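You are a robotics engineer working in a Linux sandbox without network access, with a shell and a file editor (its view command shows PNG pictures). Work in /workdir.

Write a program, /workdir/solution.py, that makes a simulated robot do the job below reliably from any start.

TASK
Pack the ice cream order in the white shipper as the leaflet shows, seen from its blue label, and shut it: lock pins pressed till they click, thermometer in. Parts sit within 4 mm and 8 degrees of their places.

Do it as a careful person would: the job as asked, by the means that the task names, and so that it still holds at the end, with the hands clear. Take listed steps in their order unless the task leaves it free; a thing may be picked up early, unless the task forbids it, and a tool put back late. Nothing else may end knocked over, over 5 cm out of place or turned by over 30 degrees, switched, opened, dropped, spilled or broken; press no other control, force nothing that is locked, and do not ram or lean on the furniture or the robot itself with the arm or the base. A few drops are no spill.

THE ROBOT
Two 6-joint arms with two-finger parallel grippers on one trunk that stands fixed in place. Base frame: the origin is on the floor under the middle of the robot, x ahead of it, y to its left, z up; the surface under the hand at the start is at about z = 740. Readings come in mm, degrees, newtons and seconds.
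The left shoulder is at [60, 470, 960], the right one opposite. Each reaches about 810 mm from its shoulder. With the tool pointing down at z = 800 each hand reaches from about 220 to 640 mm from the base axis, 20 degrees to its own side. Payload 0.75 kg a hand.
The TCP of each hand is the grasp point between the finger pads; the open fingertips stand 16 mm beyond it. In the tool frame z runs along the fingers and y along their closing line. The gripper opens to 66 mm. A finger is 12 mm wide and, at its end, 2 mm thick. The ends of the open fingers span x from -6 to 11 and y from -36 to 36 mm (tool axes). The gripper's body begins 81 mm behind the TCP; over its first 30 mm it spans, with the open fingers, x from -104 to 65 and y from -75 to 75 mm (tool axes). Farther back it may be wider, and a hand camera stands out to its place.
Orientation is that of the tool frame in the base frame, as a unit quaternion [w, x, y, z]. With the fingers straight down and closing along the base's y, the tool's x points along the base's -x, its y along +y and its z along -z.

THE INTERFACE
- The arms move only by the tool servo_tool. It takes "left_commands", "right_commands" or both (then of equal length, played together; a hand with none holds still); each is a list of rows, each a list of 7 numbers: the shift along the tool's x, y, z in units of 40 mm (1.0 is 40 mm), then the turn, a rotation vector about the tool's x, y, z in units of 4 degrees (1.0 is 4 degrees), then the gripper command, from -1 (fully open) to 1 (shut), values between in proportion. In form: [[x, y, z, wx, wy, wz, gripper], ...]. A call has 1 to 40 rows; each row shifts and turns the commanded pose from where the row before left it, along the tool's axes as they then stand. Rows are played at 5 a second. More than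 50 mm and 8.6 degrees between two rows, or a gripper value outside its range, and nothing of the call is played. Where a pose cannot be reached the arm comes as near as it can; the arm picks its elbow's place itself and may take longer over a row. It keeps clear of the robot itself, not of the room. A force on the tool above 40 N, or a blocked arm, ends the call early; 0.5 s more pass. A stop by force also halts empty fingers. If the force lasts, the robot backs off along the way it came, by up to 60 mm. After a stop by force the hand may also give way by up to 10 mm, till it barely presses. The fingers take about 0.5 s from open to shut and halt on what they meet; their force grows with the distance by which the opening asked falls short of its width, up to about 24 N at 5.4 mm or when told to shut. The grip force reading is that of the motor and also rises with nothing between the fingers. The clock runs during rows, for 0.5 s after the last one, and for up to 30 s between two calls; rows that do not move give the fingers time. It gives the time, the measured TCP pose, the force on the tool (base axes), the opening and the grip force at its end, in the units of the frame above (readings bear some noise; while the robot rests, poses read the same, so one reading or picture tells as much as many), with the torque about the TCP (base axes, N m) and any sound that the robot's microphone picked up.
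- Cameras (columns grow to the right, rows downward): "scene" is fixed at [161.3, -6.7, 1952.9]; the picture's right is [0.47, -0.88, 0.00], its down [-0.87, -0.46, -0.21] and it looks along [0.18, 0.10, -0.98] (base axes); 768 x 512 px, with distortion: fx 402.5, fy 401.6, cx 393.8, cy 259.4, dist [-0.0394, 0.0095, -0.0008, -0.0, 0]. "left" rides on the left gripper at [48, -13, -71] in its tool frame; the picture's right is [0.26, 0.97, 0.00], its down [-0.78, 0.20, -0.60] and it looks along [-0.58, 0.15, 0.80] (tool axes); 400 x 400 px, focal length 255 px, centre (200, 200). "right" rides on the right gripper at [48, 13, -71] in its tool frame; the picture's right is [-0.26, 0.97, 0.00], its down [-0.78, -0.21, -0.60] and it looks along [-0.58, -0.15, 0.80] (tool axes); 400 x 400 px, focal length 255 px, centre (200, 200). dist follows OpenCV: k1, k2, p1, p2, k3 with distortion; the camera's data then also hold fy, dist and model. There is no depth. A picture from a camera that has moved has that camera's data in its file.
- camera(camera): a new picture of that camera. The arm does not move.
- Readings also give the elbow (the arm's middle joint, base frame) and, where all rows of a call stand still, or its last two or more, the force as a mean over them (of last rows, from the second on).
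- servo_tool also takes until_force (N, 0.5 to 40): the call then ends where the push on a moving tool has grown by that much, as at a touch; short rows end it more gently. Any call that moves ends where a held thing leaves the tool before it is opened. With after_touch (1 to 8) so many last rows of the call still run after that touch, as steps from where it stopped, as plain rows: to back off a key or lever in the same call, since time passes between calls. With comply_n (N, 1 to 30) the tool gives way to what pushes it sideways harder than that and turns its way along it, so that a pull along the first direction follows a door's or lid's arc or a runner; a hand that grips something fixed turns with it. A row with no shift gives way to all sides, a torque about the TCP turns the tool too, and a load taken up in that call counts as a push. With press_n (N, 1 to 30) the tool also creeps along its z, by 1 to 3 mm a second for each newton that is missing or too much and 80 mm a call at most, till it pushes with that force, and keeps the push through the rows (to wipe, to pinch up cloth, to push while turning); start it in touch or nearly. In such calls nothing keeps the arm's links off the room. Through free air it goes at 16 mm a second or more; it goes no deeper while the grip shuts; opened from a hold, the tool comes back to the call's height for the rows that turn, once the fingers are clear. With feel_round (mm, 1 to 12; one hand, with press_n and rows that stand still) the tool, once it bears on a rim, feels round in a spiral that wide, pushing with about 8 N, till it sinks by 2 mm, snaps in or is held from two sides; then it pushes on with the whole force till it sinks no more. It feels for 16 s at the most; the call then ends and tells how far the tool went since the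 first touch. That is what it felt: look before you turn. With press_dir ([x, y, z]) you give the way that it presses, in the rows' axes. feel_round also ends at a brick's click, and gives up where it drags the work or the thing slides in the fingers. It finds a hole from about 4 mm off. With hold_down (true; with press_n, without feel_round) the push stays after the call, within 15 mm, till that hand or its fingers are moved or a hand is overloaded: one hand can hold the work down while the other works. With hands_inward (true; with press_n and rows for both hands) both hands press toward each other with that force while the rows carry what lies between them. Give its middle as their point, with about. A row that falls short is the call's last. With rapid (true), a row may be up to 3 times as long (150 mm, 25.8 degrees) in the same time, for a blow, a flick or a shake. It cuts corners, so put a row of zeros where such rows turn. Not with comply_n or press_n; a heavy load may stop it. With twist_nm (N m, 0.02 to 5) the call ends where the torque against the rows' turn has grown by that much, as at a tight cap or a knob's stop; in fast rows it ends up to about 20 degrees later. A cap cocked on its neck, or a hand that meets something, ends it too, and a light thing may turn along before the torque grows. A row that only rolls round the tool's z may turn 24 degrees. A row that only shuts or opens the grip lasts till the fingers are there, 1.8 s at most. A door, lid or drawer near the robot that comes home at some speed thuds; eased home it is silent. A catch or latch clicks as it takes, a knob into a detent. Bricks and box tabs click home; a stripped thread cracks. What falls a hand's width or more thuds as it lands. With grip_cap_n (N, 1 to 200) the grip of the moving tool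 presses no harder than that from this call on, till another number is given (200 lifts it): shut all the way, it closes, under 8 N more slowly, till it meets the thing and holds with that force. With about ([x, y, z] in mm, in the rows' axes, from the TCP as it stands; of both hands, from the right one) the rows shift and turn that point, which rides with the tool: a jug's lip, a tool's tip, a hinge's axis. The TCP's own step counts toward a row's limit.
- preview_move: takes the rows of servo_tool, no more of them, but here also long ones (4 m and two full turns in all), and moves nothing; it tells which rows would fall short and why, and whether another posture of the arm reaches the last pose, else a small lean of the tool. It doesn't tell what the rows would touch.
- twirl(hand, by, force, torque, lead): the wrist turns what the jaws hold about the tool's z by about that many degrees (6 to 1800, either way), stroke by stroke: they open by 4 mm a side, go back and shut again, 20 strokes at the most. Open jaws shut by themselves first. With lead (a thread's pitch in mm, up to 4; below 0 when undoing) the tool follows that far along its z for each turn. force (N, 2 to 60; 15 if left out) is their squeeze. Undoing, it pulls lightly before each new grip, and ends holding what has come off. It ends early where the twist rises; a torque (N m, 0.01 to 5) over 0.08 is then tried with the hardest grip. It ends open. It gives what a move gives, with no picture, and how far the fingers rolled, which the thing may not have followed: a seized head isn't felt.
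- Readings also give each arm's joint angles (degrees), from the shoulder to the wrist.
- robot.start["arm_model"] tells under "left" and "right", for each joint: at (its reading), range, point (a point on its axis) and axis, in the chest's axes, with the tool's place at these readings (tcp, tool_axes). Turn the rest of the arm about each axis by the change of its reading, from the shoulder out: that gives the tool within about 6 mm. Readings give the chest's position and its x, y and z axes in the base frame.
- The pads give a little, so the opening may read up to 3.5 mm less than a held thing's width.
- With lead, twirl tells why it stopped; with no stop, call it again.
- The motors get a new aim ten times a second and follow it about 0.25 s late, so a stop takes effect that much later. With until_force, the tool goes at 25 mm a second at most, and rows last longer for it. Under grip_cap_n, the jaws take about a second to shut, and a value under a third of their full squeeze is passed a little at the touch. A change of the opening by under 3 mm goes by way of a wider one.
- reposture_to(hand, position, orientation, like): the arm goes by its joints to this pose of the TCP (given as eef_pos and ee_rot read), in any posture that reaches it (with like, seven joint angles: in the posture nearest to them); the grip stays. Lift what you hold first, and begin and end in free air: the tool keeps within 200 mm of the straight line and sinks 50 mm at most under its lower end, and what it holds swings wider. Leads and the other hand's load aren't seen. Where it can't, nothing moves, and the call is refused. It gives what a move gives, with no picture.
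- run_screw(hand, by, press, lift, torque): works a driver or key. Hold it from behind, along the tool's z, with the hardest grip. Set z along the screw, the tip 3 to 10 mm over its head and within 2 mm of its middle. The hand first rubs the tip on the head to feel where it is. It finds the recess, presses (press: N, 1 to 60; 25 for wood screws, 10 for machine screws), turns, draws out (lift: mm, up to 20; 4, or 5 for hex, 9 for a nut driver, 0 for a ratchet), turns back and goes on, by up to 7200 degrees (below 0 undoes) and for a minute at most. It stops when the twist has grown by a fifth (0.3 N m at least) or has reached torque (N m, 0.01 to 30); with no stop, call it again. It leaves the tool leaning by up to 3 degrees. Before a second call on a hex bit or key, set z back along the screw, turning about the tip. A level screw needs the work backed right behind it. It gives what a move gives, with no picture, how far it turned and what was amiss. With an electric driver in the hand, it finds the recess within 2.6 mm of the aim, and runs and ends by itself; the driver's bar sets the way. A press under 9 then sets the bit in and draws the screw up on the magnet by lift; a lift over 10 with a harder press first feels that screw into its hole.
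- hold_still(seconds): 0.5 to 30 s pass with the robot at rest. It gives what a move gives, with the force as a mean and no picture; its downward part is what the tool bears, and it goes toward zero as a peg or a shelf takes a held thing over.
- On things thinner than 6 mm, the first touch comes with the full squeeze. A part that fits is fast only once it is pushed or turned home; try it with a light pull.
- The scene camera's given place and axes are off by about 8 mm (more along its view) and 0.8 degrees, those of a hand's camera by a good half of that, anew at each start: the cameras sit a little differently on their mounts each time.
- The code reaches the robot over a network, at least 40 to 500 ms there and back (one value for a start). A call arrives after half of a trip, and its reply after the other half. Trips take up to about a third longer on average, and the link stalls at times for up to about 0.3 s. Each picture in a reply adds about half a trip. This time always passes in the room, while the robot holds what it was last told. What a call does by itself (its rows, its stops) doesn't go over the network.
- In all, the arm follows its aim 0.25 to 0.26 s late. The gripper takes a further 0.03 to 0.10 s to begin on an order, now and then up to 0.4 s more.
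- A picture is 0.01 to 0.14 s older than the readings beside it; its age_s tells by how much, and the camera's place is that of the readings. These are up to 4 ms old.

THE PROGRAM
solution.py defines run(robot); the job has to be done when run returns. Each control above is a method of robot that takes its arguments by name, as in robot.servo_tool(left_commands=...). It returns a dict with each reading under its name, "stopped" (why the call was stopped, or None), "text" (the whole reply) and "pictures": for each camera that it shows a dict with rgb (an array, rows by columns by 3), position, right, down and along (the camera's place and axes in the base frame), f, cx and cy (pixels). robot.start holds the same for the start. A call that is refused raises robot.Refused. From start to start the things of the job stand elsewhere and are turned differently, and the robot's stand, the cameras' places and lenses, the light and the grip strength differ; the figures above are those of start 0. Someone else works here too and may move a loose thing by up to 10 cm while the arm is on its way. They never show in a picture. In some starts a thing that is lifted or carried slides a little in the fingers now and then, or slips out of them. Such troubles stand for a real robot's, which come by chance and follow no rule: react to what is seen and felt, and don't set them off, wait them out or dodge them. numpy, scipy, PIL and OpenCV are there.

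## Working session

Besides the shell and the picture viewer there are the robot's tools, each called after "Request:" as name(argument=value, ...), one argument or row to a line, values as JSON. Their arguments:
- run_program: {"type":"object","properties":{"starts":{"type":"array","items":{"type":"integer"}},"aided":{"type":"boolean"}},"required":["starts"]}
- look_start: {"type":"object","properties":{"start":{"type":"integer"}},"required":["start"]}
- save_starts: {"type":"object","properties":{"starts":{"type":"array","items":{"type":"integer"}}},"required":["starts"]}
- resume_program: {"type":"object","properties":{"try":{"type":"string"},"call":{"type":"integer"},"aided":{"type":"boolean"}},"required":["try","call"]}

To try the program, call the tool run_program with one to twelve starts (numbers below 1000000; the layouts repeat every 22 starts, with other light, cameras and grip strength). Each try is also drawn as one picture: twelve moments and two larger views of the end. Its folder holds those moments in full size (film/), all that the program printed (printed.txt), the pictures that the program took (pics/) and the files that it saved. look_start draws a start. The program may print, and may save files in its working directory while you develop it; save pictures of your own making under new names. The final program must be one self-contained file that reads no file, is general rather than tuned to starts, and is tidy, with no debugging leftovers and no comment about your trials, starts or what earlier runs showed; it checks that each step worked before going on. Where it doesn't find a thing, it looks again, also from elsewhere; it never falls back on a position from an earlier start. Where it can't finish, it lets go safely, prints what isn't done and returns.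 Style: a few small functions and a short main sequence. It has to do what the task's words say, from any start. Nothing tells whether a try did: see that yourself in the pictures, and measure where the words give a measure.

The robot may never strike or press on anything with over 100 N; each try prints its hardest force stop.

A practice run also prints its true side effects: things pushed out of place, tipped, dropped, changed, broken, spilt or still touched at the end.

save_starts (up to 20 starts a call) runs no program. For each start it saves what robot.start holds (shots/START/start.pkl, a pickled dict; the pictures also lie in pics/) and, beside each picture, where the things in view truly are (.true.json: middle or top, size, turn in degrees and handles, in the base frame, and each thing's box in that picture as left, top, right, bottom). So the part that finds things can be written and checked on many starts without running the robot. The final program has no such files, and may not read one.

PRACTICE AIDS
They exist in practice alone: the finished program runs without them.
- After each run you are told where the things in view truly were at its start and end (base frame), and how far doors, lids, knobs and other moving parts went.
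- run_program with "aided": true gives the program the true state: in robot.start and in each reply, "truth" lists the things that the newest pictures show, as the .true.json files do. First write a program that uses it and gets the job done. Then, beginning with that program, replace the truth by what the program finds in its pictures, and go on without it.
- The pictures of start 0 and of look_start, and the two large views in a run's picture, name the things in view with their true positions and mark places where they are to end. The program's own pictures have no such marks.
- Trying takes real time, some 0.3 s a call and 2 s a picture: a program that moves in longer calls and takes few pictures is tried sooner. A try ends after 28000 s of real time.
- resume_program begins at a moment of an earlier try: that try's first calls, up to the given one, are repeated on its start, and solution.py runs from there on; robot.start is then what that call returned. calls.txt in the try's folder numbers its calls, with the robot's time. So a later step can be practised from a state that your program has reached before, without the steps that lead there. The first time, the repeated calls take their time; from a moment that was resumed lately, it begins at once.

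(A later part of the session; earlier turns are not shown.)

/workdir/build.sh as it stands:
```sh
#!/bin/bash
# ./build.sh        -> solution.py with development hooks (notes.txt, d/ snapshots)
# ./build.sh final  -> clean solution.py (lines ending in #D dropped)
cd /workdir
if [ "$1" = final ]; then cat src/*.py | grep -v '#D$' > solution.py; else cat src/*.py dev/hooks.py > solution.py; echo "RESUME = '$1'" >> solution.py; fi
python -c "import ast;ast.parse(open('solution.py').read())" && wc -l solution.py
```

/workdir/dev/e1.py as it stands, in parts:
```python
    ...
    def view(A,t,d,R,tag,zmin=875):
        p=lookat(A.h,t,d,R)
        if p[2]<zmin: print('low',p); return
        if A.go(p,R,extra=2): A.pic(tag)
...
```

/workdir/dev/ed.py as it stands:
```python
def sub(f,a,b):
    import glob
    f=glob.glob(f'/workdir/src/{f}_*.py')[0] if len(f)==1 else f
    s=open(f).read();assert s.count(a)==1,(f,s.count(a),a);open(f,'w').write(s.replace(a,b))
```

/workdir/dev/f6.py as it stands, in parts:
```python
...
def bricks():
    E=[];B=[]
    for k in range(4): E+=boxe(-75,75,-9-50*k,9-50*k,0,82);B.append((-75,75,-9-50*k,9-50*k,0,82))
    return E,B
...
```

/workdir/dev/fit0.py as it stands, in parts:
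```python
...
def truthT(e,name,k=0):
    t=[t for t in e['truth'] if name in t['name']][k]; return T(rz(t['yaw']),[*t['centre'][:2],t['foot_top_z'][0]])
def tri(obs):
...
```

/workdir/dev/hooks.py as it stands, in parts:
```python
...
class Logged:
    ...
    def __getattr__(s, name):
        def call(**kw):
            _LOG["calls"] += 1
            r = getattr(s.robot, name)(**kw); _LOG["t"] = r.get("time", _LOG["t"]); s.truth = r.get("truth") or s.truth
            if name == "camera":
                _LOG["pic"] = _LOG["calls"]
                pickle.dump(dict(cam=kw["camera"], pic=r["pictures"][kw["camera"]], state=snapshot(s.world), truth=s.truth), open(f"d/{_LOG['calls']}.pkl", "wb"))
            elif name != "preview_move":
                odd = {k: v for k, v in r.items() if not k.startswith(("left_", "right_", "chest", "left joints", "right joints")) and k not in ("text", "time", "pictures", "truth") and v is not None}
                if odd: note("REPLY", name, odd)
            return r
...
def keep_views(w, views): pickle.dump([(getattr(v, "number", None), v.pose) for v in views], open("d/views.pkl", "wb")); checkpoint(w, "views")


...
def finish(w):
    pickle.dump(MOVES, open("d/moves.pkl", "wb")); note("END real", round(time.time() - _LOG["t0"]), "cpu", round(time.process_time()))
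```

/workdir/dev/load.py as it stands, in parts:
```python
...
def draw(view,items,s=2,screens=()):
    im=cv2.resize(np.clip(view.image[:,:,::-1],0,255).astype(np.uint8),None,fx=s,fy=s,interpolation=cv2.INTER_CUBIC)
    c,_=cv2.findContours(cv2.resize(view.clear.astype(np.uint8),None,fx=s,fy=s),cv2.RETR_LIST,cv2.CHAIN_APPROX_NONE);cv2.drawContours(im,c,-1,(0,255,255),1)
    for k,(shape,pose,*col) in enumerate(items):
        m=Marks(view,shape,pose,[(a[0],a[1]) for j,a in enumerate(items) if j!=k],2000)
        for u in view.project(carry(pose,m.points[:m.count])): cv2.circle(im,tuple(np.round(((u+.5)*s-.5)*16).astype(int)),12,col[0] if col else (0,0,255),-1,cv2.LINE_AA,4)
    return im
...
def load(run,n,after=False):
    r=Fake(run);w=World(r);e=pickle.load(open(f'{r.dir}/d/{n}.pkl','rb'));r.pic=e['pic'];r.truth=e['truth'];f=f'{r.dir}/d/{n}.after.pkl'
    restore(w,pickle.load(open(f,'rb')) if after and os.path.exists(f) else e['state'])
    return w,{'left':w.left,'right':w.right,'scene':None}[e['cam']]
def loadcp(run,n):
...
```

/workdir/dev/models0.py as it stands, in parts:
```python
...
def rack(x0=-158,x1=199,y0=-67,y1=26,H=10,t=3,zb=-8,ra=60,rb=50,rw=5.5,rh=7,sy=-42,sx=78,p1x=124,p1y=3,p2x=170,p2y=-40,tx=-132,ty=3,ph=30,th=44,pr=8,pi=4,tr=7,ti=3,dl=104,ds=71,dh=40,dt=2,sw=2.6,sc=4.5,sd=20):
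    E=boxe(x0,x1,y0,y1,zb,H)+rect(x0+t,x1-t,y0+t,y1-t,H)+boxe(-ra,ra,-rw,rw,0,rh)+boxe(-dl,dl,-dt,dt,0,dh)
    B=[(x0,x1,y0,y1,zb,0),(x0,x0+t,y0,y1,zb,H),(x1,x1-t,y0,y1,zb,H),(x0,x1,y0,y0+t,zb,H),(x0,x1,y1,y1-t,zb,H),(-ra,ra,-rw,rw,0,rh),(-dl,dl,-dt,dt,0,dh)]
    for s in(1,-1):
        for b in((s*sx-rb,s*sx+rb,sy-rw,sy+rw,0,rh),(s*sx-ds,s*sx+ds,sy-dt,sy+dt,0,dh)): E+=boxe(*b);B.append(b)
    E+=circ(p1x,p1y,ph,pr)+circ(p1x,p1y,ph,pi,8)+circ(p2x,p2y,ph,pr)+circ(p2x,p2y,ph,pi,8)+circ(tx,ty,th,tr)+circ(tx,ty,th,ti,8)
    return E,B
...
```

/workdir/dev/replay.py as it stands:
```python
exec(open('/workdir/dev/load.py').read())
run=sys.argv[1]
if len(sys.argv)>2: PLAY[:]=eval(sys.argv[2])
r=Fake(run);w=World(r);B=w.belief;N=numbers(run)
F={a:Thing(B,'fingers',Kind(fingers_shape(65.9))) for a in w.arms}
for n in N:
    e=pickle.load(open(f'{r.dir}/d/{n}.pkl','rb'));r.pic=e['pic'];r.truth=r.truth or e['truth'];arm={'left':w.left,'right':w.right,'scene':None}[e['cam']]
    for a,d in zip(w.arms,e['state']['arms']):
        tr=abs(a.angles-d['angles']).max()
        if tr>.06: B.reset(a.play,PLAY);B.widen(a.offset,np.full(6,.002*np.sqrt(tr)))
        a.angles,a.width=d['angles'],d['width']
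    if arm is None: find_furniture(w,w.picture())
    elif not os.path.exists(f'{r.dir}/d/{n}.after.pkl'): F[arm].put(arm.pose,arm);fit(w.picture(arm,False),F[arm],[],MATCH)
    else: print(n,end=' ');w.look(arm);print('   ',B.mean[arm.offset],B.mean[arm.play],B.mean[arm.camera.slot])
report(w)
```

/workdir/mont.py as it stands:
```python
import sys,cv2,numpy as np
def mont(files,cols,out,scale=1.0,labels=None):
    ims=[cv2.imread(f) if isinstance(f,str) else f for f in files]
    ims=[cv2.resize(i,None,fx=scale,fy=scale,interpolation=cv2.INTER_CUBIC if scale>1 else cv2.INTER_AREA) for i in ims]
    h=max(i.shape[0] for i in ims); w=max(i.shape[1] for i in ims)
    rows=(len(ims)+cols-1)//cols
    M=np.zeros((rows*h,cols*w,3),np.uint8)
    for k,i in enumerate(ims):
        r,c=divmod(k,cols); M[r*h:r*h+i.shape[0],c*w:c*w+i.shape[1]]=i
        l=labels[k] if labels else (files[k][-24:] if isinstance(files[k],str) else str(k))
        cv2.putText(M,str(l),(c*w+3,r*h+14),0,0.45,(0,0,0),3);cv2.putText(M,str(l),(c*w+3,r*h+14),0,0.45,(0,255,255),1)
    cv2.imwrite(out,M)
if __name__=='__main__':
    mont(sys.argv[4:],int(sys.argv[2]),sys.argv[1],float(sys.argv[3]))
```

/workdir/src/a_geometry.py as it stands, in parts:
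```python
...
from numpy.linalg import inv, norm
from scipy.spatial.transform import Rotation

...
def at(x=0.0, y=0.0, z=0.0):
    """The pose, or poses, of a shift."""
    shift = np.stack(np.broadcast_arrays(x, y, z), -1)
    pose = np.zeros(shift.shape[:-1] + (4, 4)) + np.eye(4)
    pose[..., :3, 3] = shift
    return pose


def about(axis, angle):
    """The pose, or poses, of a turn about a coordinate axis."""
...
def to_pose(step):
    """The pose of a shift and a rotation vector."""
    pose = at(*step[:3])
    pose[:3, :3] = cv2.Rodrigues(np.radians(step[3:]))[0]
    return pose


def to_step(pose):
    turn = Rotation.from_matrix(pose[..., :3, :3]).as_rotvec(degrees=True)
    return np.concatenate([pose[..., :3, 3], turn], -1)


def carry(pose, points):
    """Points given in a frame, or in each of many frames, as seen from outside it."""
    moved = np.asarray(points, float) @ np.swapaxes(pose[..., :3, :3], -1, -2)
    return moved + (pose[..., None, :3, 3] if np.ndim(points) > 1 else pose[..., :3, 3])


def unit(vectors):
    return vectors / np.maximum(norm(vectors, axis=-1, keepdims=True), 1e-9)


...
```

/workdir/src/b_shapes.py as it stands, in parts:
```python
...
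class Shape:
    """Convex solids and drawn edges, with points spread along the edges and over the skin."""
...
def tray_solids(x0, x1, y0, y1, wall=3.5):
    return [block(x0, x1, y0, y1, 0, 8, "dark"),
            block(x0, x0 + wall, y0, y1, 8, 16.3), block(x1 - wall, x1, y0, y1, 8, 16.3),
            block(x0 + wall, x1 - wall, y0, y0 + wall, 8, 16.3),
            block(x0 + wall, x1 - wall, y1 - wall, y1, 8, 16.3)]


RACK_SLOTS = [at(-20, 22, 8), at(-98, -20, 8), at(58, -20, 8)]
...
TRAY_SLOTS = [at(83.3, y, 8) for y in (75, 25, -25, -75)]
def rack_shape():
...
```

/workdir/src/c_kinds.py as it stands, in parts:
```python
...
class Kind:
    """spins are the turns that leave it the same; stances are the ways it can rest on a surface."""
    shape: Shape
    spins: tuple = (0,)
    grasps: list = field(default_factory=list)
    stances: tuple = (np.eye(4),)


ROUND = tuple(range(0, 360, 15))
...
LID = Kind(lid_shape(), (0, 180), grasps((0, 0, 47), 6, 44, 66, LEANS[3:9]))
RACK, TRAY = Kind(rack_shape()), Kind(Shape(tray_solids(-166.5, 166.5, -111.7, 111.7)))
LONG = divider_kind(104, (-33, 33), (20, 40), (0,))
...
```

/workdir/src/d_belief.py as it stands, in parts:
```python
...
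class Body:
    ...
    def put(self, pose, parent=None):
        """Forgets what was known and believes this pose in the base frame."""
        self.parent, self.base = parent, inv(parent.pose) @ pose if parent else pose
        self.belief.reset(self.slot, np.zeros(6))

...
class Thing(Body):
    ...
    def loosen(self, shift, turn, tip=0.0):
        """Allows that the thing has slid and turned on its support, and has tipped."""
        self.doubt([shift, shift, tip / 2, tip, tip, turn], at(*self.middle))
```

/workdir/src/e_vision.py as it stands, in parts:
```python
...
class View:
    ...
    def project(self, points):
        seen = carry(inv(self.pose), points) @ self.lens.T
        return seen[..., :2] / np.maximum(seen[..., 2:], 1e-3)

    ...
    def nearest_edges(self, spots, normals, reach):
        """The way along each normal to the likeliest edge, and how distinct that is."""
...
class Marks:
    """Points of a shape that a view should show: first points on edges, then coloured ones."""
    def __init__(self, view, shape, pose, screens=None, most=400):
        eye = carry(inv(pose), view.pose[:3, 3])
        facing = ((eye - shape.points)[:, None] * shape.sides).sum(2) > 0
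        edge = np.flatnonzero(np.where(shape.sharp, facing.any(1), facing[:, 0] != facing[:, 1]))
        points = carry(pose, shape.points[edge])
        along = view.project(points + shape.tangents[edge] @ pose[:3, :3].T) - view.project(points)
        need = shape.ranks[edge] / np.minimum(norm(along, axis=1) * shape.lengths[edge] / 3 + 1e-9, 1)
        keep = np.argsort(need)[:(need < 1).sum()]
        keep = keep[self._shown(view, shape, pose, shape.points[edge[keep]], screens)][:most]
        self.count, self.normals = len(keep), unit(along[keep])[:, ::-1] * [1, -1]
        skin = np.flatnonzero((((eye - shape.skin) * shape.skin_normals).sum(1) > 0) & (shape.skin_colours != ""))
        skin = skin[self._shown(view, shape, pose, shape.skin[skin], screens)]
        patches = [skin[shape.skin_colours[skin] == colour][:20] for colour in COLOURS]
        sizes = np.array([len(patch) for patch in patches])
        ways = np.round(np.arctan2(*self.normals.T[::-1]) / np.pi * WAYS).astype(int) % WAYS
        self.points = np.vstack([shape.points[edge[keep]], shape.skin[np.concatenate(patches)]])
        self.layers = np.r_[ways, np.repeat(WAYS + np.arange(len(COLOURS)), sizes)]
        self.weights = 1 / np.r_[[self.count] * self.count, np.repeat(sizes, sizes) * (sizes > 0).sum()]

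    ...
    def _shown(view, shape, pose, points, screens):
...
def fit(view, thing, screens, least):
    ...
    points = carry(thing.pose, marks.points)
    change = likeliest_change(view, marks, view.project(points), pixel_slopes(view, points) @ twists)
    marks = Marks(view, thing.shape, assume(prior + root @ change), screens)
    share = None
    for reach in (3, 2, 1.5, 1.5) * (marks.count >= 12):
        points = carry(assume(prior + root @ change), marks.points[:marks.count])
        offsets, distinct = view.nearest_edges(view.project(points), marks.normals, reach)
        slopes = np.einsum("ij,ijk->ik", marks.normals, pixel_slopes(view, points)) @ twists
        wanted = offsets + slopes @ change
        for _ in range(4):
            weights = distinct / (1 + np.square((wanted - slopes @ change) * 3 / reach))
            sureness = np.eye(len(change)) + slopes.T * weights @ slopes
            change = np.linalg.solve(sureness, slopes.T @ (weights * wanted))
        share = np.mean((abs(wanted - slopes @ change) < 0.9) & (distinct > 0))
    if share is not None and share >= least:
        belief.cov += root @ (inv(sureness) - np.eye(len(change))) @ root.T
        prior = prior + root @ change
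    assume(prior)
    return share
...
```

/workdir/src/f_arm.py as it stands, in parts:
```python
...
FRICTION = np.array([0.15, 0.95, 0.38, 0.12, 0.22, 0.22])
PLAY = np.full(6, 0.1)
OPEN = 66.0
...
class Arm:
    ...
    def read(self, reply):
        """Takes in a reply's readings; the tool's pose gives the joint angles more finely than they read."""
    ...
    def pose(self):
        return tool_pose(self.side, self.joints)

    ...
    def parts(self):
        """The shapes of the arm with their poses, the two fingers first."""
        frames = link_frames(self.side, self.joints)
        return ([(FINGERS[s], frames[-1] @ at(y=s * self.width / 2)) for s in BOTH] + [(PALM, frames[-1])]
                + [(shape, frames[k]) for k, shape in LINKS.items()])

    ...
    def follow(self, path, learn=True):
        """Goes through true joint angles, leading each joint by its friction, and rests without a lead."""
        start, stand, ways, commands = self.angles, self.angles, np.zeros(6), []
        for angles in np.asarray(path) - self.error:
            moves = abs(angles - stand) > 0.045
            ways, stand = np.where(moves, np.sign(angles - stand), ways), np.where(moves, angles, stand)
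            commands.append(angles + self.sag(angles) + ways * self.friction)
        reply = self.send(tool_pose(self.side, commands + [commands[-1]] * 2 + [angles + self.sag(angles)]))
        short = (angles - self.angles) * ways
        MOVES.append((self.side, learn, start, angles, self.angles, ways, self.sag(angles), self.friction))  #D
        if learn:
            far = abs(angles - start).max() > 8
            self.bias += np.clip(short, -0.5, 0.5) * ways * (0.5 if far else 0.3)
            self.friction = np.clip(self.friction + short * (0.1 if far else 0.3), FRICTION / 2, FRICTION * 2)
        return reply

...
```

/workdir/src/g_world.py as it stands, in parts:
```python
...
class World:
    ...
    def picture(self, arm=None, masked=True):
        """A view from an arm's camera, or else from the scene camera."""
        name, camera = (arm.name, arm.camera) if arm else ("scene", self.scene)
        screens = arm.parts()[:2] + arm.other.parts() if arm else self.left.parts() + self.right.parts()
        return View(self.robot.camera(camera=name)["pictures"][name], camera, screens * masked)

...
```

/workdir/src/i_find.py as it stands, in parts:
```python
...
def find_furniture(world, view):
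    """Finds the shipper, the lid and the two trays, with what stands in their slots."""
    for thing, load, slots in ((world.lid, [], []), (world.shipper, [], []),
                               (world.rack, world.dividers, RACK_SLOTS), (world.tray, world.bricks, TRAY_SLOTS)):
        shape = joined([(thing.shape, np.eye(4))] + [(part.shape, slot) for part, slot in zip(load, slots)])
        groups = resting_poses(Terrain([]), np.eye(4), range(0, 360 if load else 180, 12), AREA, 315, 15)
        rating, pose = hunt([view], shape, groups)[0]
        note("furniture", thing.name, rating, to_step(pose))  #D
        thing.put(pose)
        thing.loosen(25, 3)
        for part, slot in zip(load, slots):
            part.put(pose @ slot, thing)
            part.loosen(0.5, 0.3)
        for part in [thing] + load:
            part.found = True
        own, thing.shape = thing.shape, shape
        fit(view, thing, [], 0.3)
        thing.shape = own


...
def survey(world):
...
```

```bash
cd /workdir && cat > dev/t.py <<'E'
exec(open('/workdir/dev/load.py').read())
from scipy.optimize import least_squares
run='009_start1'
ims=[]
for n in (8,13,15,19,23,26,28,30,32,34):
    w,arm=load(run,n,True);T=pickle.load(open(f'runs/{run}/d/5.pkl','rb'))['truth']
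    for t in w.things:
        c=[q for q in T if all(k in q["name"] for k in t.name.split())]
        if c and t.found:
            q=min(c,key=lambda q:norm(q["centre"]-t.middle));t.put(at(*q['centre'][:2],q['foot_top_z'][0])@about(Z,q['yaw']))
    w.rack.put(w.dividers[0].pose@inv(RACK_SLOTS[0]));w.tray.put(w.bricks[0].pose@inv(TRAY_SLOTS[0]))
    v=w.picture(arm);P0=at(-5,-2)@v.pose;v.pose=P0;L0=v.lens.copy()
    M=[(t,Marks(v,t.shape,t.pose,w.parts(t))) for t in w.things if t.found]
    pts=np.vstack([carry(t.pose,m.points[:m.count]) for t,m in M]);nr=np.vstack([m.normals for t,m in M])
    out=[]
    for free in (6,7,8):
        x=np.zeros(free)
        def proj(x):
            x=np.r_[x,np.zeros(8-len(x))];v.pose=P0@to_pose(x[:6]);u=(v.project(pts)-L0[:2,2])/L0[0,0]
            return u*(1+x[6]/100+x[7]/100*(u*u).sum(1,keepdims=True))*L0[0,0]+L0[:2,2]
        for reach in (6,5,4,3,3,2,2,1.5,1.5):
            s=proj(x);o,d=v.nearest_edges(s,nr,reach)
            x=least_squares(lambda y:(((proj(y)-s)*nr).sum(1)-o)*np.sqrt(d),x,loss='cauchy',f_scale=reach/3).x
        r=((proj(x)-s)*nr).sum(1)-o
        out.append(f'{np.mean((abs(r)<.9)&(d>0)):.2f} {x[6:]}')
    print(n,arm.name,L0[0,0],{k:w.robot.pic[k] for k in w.robot.pic if k in('age_s','dist','cx','cy')},out,to_step(inv(P0)@v.pose))
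E
python dev/t.py
```

```text
Traceback (most recent call last):
  File "/workdir/dev/t.py", line 10, in <module>
    q=min(c,key=lambda q:norm(q["centre"]-t.middle));t.put(at(*q['centre'][:2],q['foot_top_z'][0])@about(Z,q['yaw']))
                                                     ~~~~~^^^^^^^^^^^^^^^^^^^^^^^^^^^^^^^^^^^^^^^^^^^^^^^^^^^^^^^^^^^
  File "/workdir/src/d_belief.py", line 58, in put
    self.belief.reset(self.slot, np.zeros(6))
    ~~~~~~~~~~~~~~~~~^^^^^^^^^^^^^^^^^^^^^^^^
  File "/workdir/src/d_belief.py", line 17, in reset
    self.widen(slot, sigmas)
    ~~~~~~~~~~^^^^^^^^^^^^^^
  File "/workdir/src/d_belief.py", line 20, in widen
    self.cov[slot, slot] += axes @ np.diag(np.square(sigmas) + 1e-6) @ axes.T
ValueError: operands could not be broadcast together with shapes (0,0) (6,6) (0,0) 
```

```bash
cd /workdir && python - <<'E'
exec(open('dev/ed.py').read())
sub('dev/load.py',"    return w,{'left'","    w.belief.cov=e['state']['cov'].copy()\n    return w,{'left'")
E
python dev/t.py
```

```text
8 left 254.6 {'cx': 200.0, 'cy': 200.0, 'age_s': 0.031} ['0.87 []', '0.89 [1.26]', '0.89 [1.44 0.53]'] [ 2.71 -2.61 -6.18 -0.36 -0.57  0.69]
13 left 254.6 {'cx': 200.0, 'cy': 200.0, 'age_s': 0.03} ['0.94 []', '0.94 [0.37]', '0.95 [ 0.35 -0.2 ]'] [ 1.43 -1.48 -1.37  0.06 -0.18  0.42]
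15 left 254.6 {'cx': 200.0, 'cy': 200.0, 'age_s': 0.034} ['0.85 []', '0.85 [0.85]', '0.85 [0.87 0.08]'] [ 4.72  0.47 -2.2   0.04 -0.44  0.52]
19 left 254.6 {'cx': 200.0, 'cy': 200.0, 'age_s': 0.038} ['0.89 []', '0.90 [-0.94]', '0.90 [-0.56 -0.58]'] [-1.28 -3.11  1.55 -0.59 -0.25  0.37]
23 right 254.6 {'cx': 200.0, 'cy': 200.0, 'age_s': 0.021} ['0.82 []', '0.82 [0.13]', '0.82 [0.08 0.01]'] [ 3.21 -0.93 -2.35 -0.06 -0.34  0.11]
26 right 254.6 {'cx': 200.0, 'cy': 200.0, 'age_s': 0.023} ['0.85 []', '0.85 [1.]', '0.85 [1.02 0.07]'] [ 2.07 -2.62 -7.08 -0.15 -0.81  0.05]
28 right 254.6 {'cx': 200.0, 'cy': 200.0, 'age_s': 0.044} ['0.84 []', '0.85 [-0.85]', '0.85 [-0.75  0.34]'] [-3.28  5.27  1.76  0.58  0.28  0.43]
30 right 254.6 {'cx': 200.0, 'cy': 200.0, 'age_s': 0.037} ['0.80 []', '0.80 [-0.76]', '0.75 [8.17 7.24]'] [  4.88  15.69 -29.29   2.36  -0.91   0.11]
32 right 254.6 {'cx': 200.0, 'cy': 200.0, 'age_s': 0.04} ['0.74 []', '0.74 [3.19]', '0.75 [3.04 0.95]'] [ 1.46 -4.17 -6.31 -0.9  -0.09  0.16]
34 right 254.6 {'cx': 200.0, 'cy': 200.0, 'age_s': 0.025} ['0.70 []', '0.71 [-4.64]', '0.70 [ 5.03 -4.21]'] [-2.51 -0.89 -7.7  -0.48  0.4   0.09]
```

```bash
cd /workdir && sed -i 's/for n in (8,13,15,19,23,26,28,30,32,34)/for n in (32,34)/; s/for free in (6,7,8)/for free in (6,)/' dev/t.py && cat >> dev/t.py <<'E'
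    ims.append(draw(v,w.parts())[::-1,::-1].copy())
mont(ims,2,'tmp/a.png',1,['32','34'])
E
python dev/t.py
```

```text
32 right 254.6 {'cx': 200.0, 'cy': 200.0, 'age_s': 0.04} ['0.74 []'] [ 0.93  0.08  5.23 -0.31 -0.01  0.24]
34 right 254.6 {'cx': 200.0, 'cy': 200.0, 'age_s': 0.025} ['0.70 []'] [ 0.03  2.49  6.65  0.03  0.06 -0.05]
```

View /workdir/tmp/a.png

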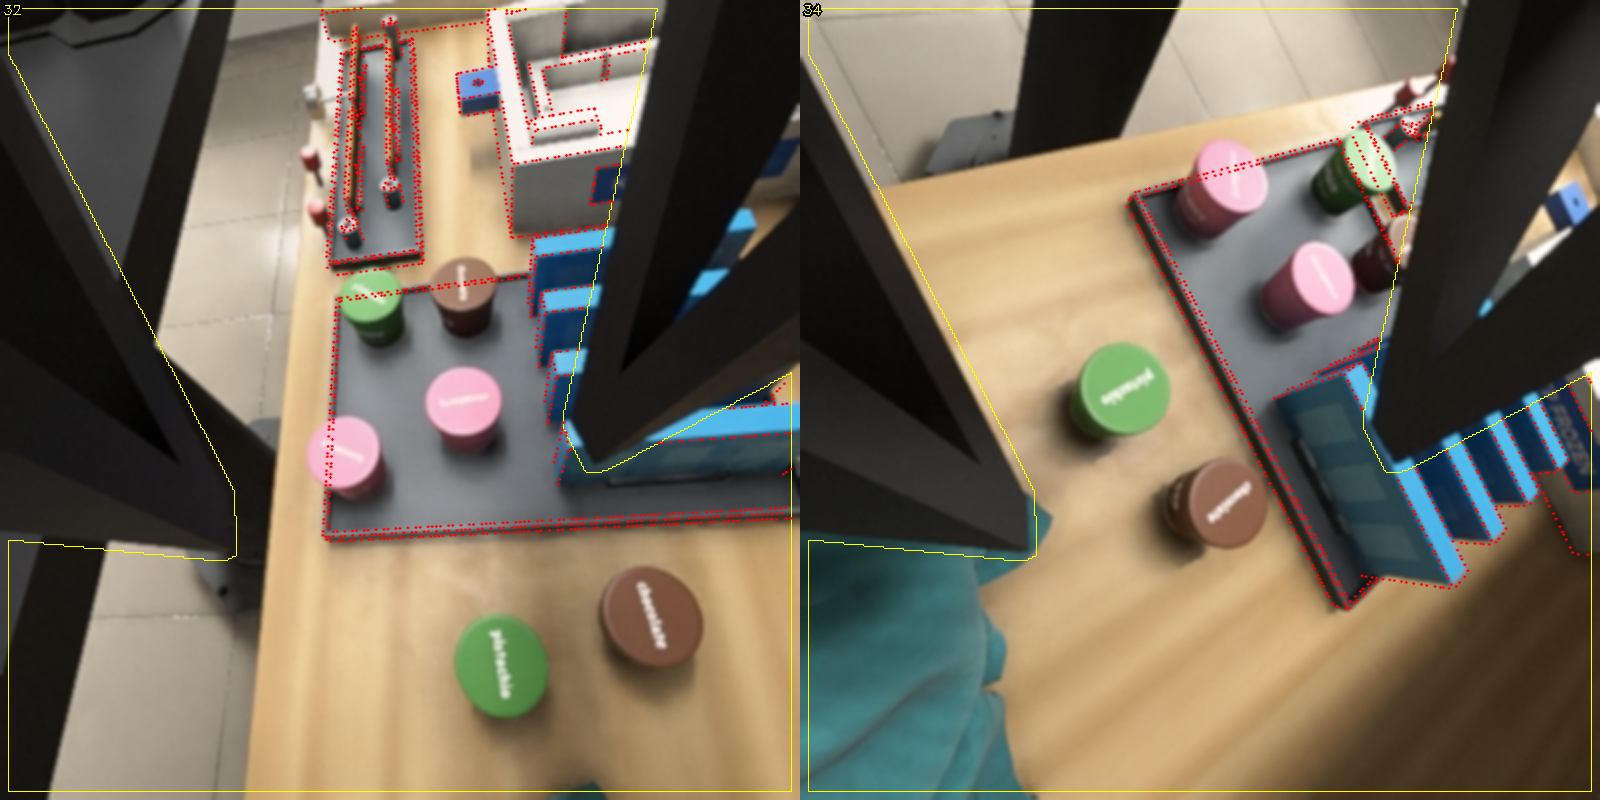

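```bash
cd /workdir && python - <<'E'
exec(open('dev/ed.py').read())
sub('e','''        keep = keep[self._shown(view, shape, pose, shape.points[edge[keep]], screens)][:most]
        self.count, self.normals = len(keep), unit(along[keep])[:, ::-1] * [1, -1]
''','''        keep = keep[self._shown(view, shape, pose, shape.points[edge[keep]], screens)]
        spots, normals, keep = view.project(points[keep]), unit(along[keep])[:, ::-1] * [1, -1], keep[:most]
        self.count, self.normals = len(keep), normals[:most]
        one, other = cKDTree(spots).query_pairs(4.5, output_type="ndarray").T
        rivals = ((abs((normals[one] * normals[other]).sum(1)) > 0.9)
                  & (abs((normals[one] * (spots[one] - spots[other])).sum(1)) > 1))
        self.crowded = np.isin(np.arange(self.count), np.r_[one[rivals], other[rivals]])
''')
sub('a','from scipy.spatial.transform','from scipy.spatial import cKDTree\nfrom scipy.spatial.transform')
sub('e','''        wanted = offsets + slopes @ change
''','''        wanted, trust = offsets + slopes @ change, thing.kind.trust * np.where(marks.crowded, 0.15, 1)
''')
sub('e','weights = distinct / (1','weights = trust * distinct / (1')
sub('c','''    stances: tuple = (np.eye(4),)
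''','''    stances: tuple = (np.eye(4),)
    trust: float = 0.7
''')
sub('c','RACK, TRAY = Kind(rack_shape()), Kind(Shape(tray_solids(-166.5, 166.5, -111.7, 111.7)))','RACK = Kind(rack_shape(), trust=0.1)\nTRAY = Kind(Shape(tray_solids(-166.5, 166.5, -111.7, 111.7)), trust=0.05)')
E
python dev/replay.py 009_start1
```

```text
[0 0s] furniture lid 0.55 [459.31 558.55 740.     0.     0.    -7.71]
[0 0s] furniture shipper 0.41 [658.56 178.32 740.     0.     0.     1.11]
[0 0s] furniture divider rack 0.47 [377.27 219.48 740.     0.     0.   -89.22]
[0 0s] furniture brick tray 0.46 [ 510.35 -111.24  740.      0.      0.     -0.56]
8 sh0:92 brtr3:55 icbr7:99 icbr8:100 icbr9:100 icbr10:100 dira2:55
    [ 0.18 -0.21  0.02  0.32 -0.91 -1.26] [ 0. -0.  0.  0. -0. -0.] [ 4.79  0.67  2.78 -0.37 -0.09  0.09]
11 li1:98 sh0:100
    [-0.5  -0.42  0.56  0.5  -1.7  -2.02] [-0.02  0.01 -0.01  0.01 -0.04  0.02] [ 5.03  0.6   2.86 -0.4  -0.26  0.06]
13 sh0:93 dira2:96 li1:98 lodi4:97
    [-0.51 -0.44  0.61  0.52 -1.83 -1.94] [-0.03  0.   -0.01  0.01 -0.03  0.01] [ 5.07  0.7   2.84 -0.33 -0.28  0.06]
15 dira2:88 li1:99 sh0:83 lodi4:93 brtr3:27 shdi6:98 shdi5:95
    [-0.46 -0.23  0.21  0.45 -1.64 -1.85] [ 0.03 -0.06 -0.02 -0.04  0.06 -0.  ] [ 5.25  0.64  2.84 -0.38 -0.39  0.05]
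17 dira2:88 lodi4:94 shdi6:96 li1:84 shdi5:92 sh0:85
    [-0.5  -0.25  0.24  0.48 -1.69 -1.92] [-0.01  0.   -0.01  0.02 -0.04 -0.04] [ 5.2   0.63  2.84 -0.38 -0.36  0.05]
19 li1:100 sh0:84 dira2:88 shdi5:84 lodi4:100
    [-0.63 -0.31  0.34  0.51 -1.72 -1.97] [-0.04 -0.02  0.03  0.04  0.06 -0.01] [ 5.24  0.66  2.84 -0.36 -0.38  0.05]
23 sh0:82 brtr3:60 icbr8:94 icbr9:97 icbr7:92 icbr10:80
    [ 1.38  0.28 -0.89 -3.46 -1.87  3.49] [ 0.01  0.   -0.01 -0.   -0.01  0.  ] [ 1.62 -1.49  5.46 -0.69  0.01 -0.52]
26 brtr3:28 sh0:63 icbr7:95 icbr8:97 icbr10:97 icbr9:100
    [ 1.49  0.33 -0.84 -3.74 -1.81  3.81] [-0.04  0.03  0.05 -0.03  0.05  0.04] [ 1.54 -1.48  5.49 -0.66  0.05 -0.56]
28 sh0:90 dira2:77 brtr3:70 shdi6:89 li1:97 icbr8:65 lodi4:79 icbr7:93 shdi5:50
    [ 1.67  0.31 -0.83 -4.05 -1.74  4.16] [ 0.03  0.   -0.01 -0.02 -0.    0.01] [ 1.35 -1.31  5.42 -0.55  0.16 -0.57]
30 dira2:78 brtr3:70 shdi6:99 lodi4:87 sh0:61
    [ 1.68  0.3  -0.83 -4.05 -1.76  4.15] [ 0.03 -0.02 -0.02  0.01 -0.02 -0.01] [ 1.36 -1.31  5.42 -0.56  0.15 -0.57]
32 dira2:65 brtr3:53 sh0:85 icbr10:96 lodi4:74 shdi6:79 icbr7:86 shdi5:71 icbr9:97 icbr8:97 li1:100
    [ 1.71  0.32 -0.82 -4.1  -1.76  4.15] [ 0.01 -0.    0.04 -0.04  0.06 -0.01] [ 1.37 -1.27  5.42 -0.53  0.15 -0.57]
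34 brtr3:70 icbr10:93 dira2:49 icbr9:89 icbr8:93 sh0:54 icbr7:97
    [ 1.72  0.15 -0.46 -4.13 -1.88  4.18] [ 0.05  0.08  0.08 -0.02  0.05 -0.03] [ 1.36 -1.31  5.43 -0.55  0.16 -0.56]
37 li1:83 dira2:67 shdi5:100
    [ 1.75  0.21 -0.54 -4.17 -1.83  4.22] [-0.    0.05  0.04 -0.07  0.03  0.  ] [ 1.34 -1.28  5.41 -0.54  0.17 -0.56]
40 li1:91 dira2:58 sh0:95 shdi5:96
    [ 1.75  0.23 -0.56 -4.17 -1.83  4.22] [-0.03  0.02  0.02 -0.02  0.01 -0.  ] [ 1.34 -1.28  5.41 -0.54  0.17 -0.56]
43 
    [-0.2  -0.28  0.3   0.5  -1.7  -1.91] [0. 0. 0. 0. 0. 0.] [ 5.24  0.67  2.85 -0.35 -0.38  0.05]
[0 0s] truth sh0 [4.58 0.96 0.5 ] 0.41
[0 0s] truth li1 [ 3.51  1.31 -0.  ] -0.36
[0 0s] truth lodi4 [4.54 0.4  0.  ] 0.13
[0 0s] truth shdi5 [4.17 0.31 0.  ] 0.18
[0 0s] truth shdi6 [4.59 0.19 0.  ] 0.17
[0 0s] truth icbr7 [5.86 1.09 0.  ] 0.36
[0 0s] truth icbr8 [6.02 0.96 0.  ] 0.24
[0 0s] truth icbr9 [6.19 0.85 0.  ] 0.29
[0 0s] truth icbr10 [6.5  0.82 0.  ] 0.25
```

```bash
cd /workdir && python - <<'E'
exec(open('dev/ed.py').read())
sub('f','PLAY = np.full(6, 0.1)','PLAY = np.full(6, 0.07)')
sub('f','''            far = abs(angles - start).max() > 8
            self.bias += np.clip(short, -0.5, 0.5) * ways * (0.5 if far else 0.3)
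            self.friction = np.clip(self.friction + short * (0.1 if far else 0.3), FRICTION / 2, FRICTION * 2)
''','''            self.bias += np.clip(short, -0.5, 0.5) * ways * 0.4
            self.friction = np.clip(self.friction + short * 0.08, FRICTION / 2, FRICTION * 2)
''')
sub('i','part.loosen(0.5, 0.3)','part.loosen(1.5, 0.5)')
sub('dev/hooks.py','"left joints", "right joints"','"left joints", "right joints", "stopped_"')
E
cat > src/z_main.py <<'E'
def run(robot):
    robot = Logged(robot)  #D
    world = World(robot)
    robot.world = world  #D
    views = survey(world)
    keep_views(world, views)  #D
    finish(world)  #D
E
./build.sh
```

```text
1199 solution.py
```

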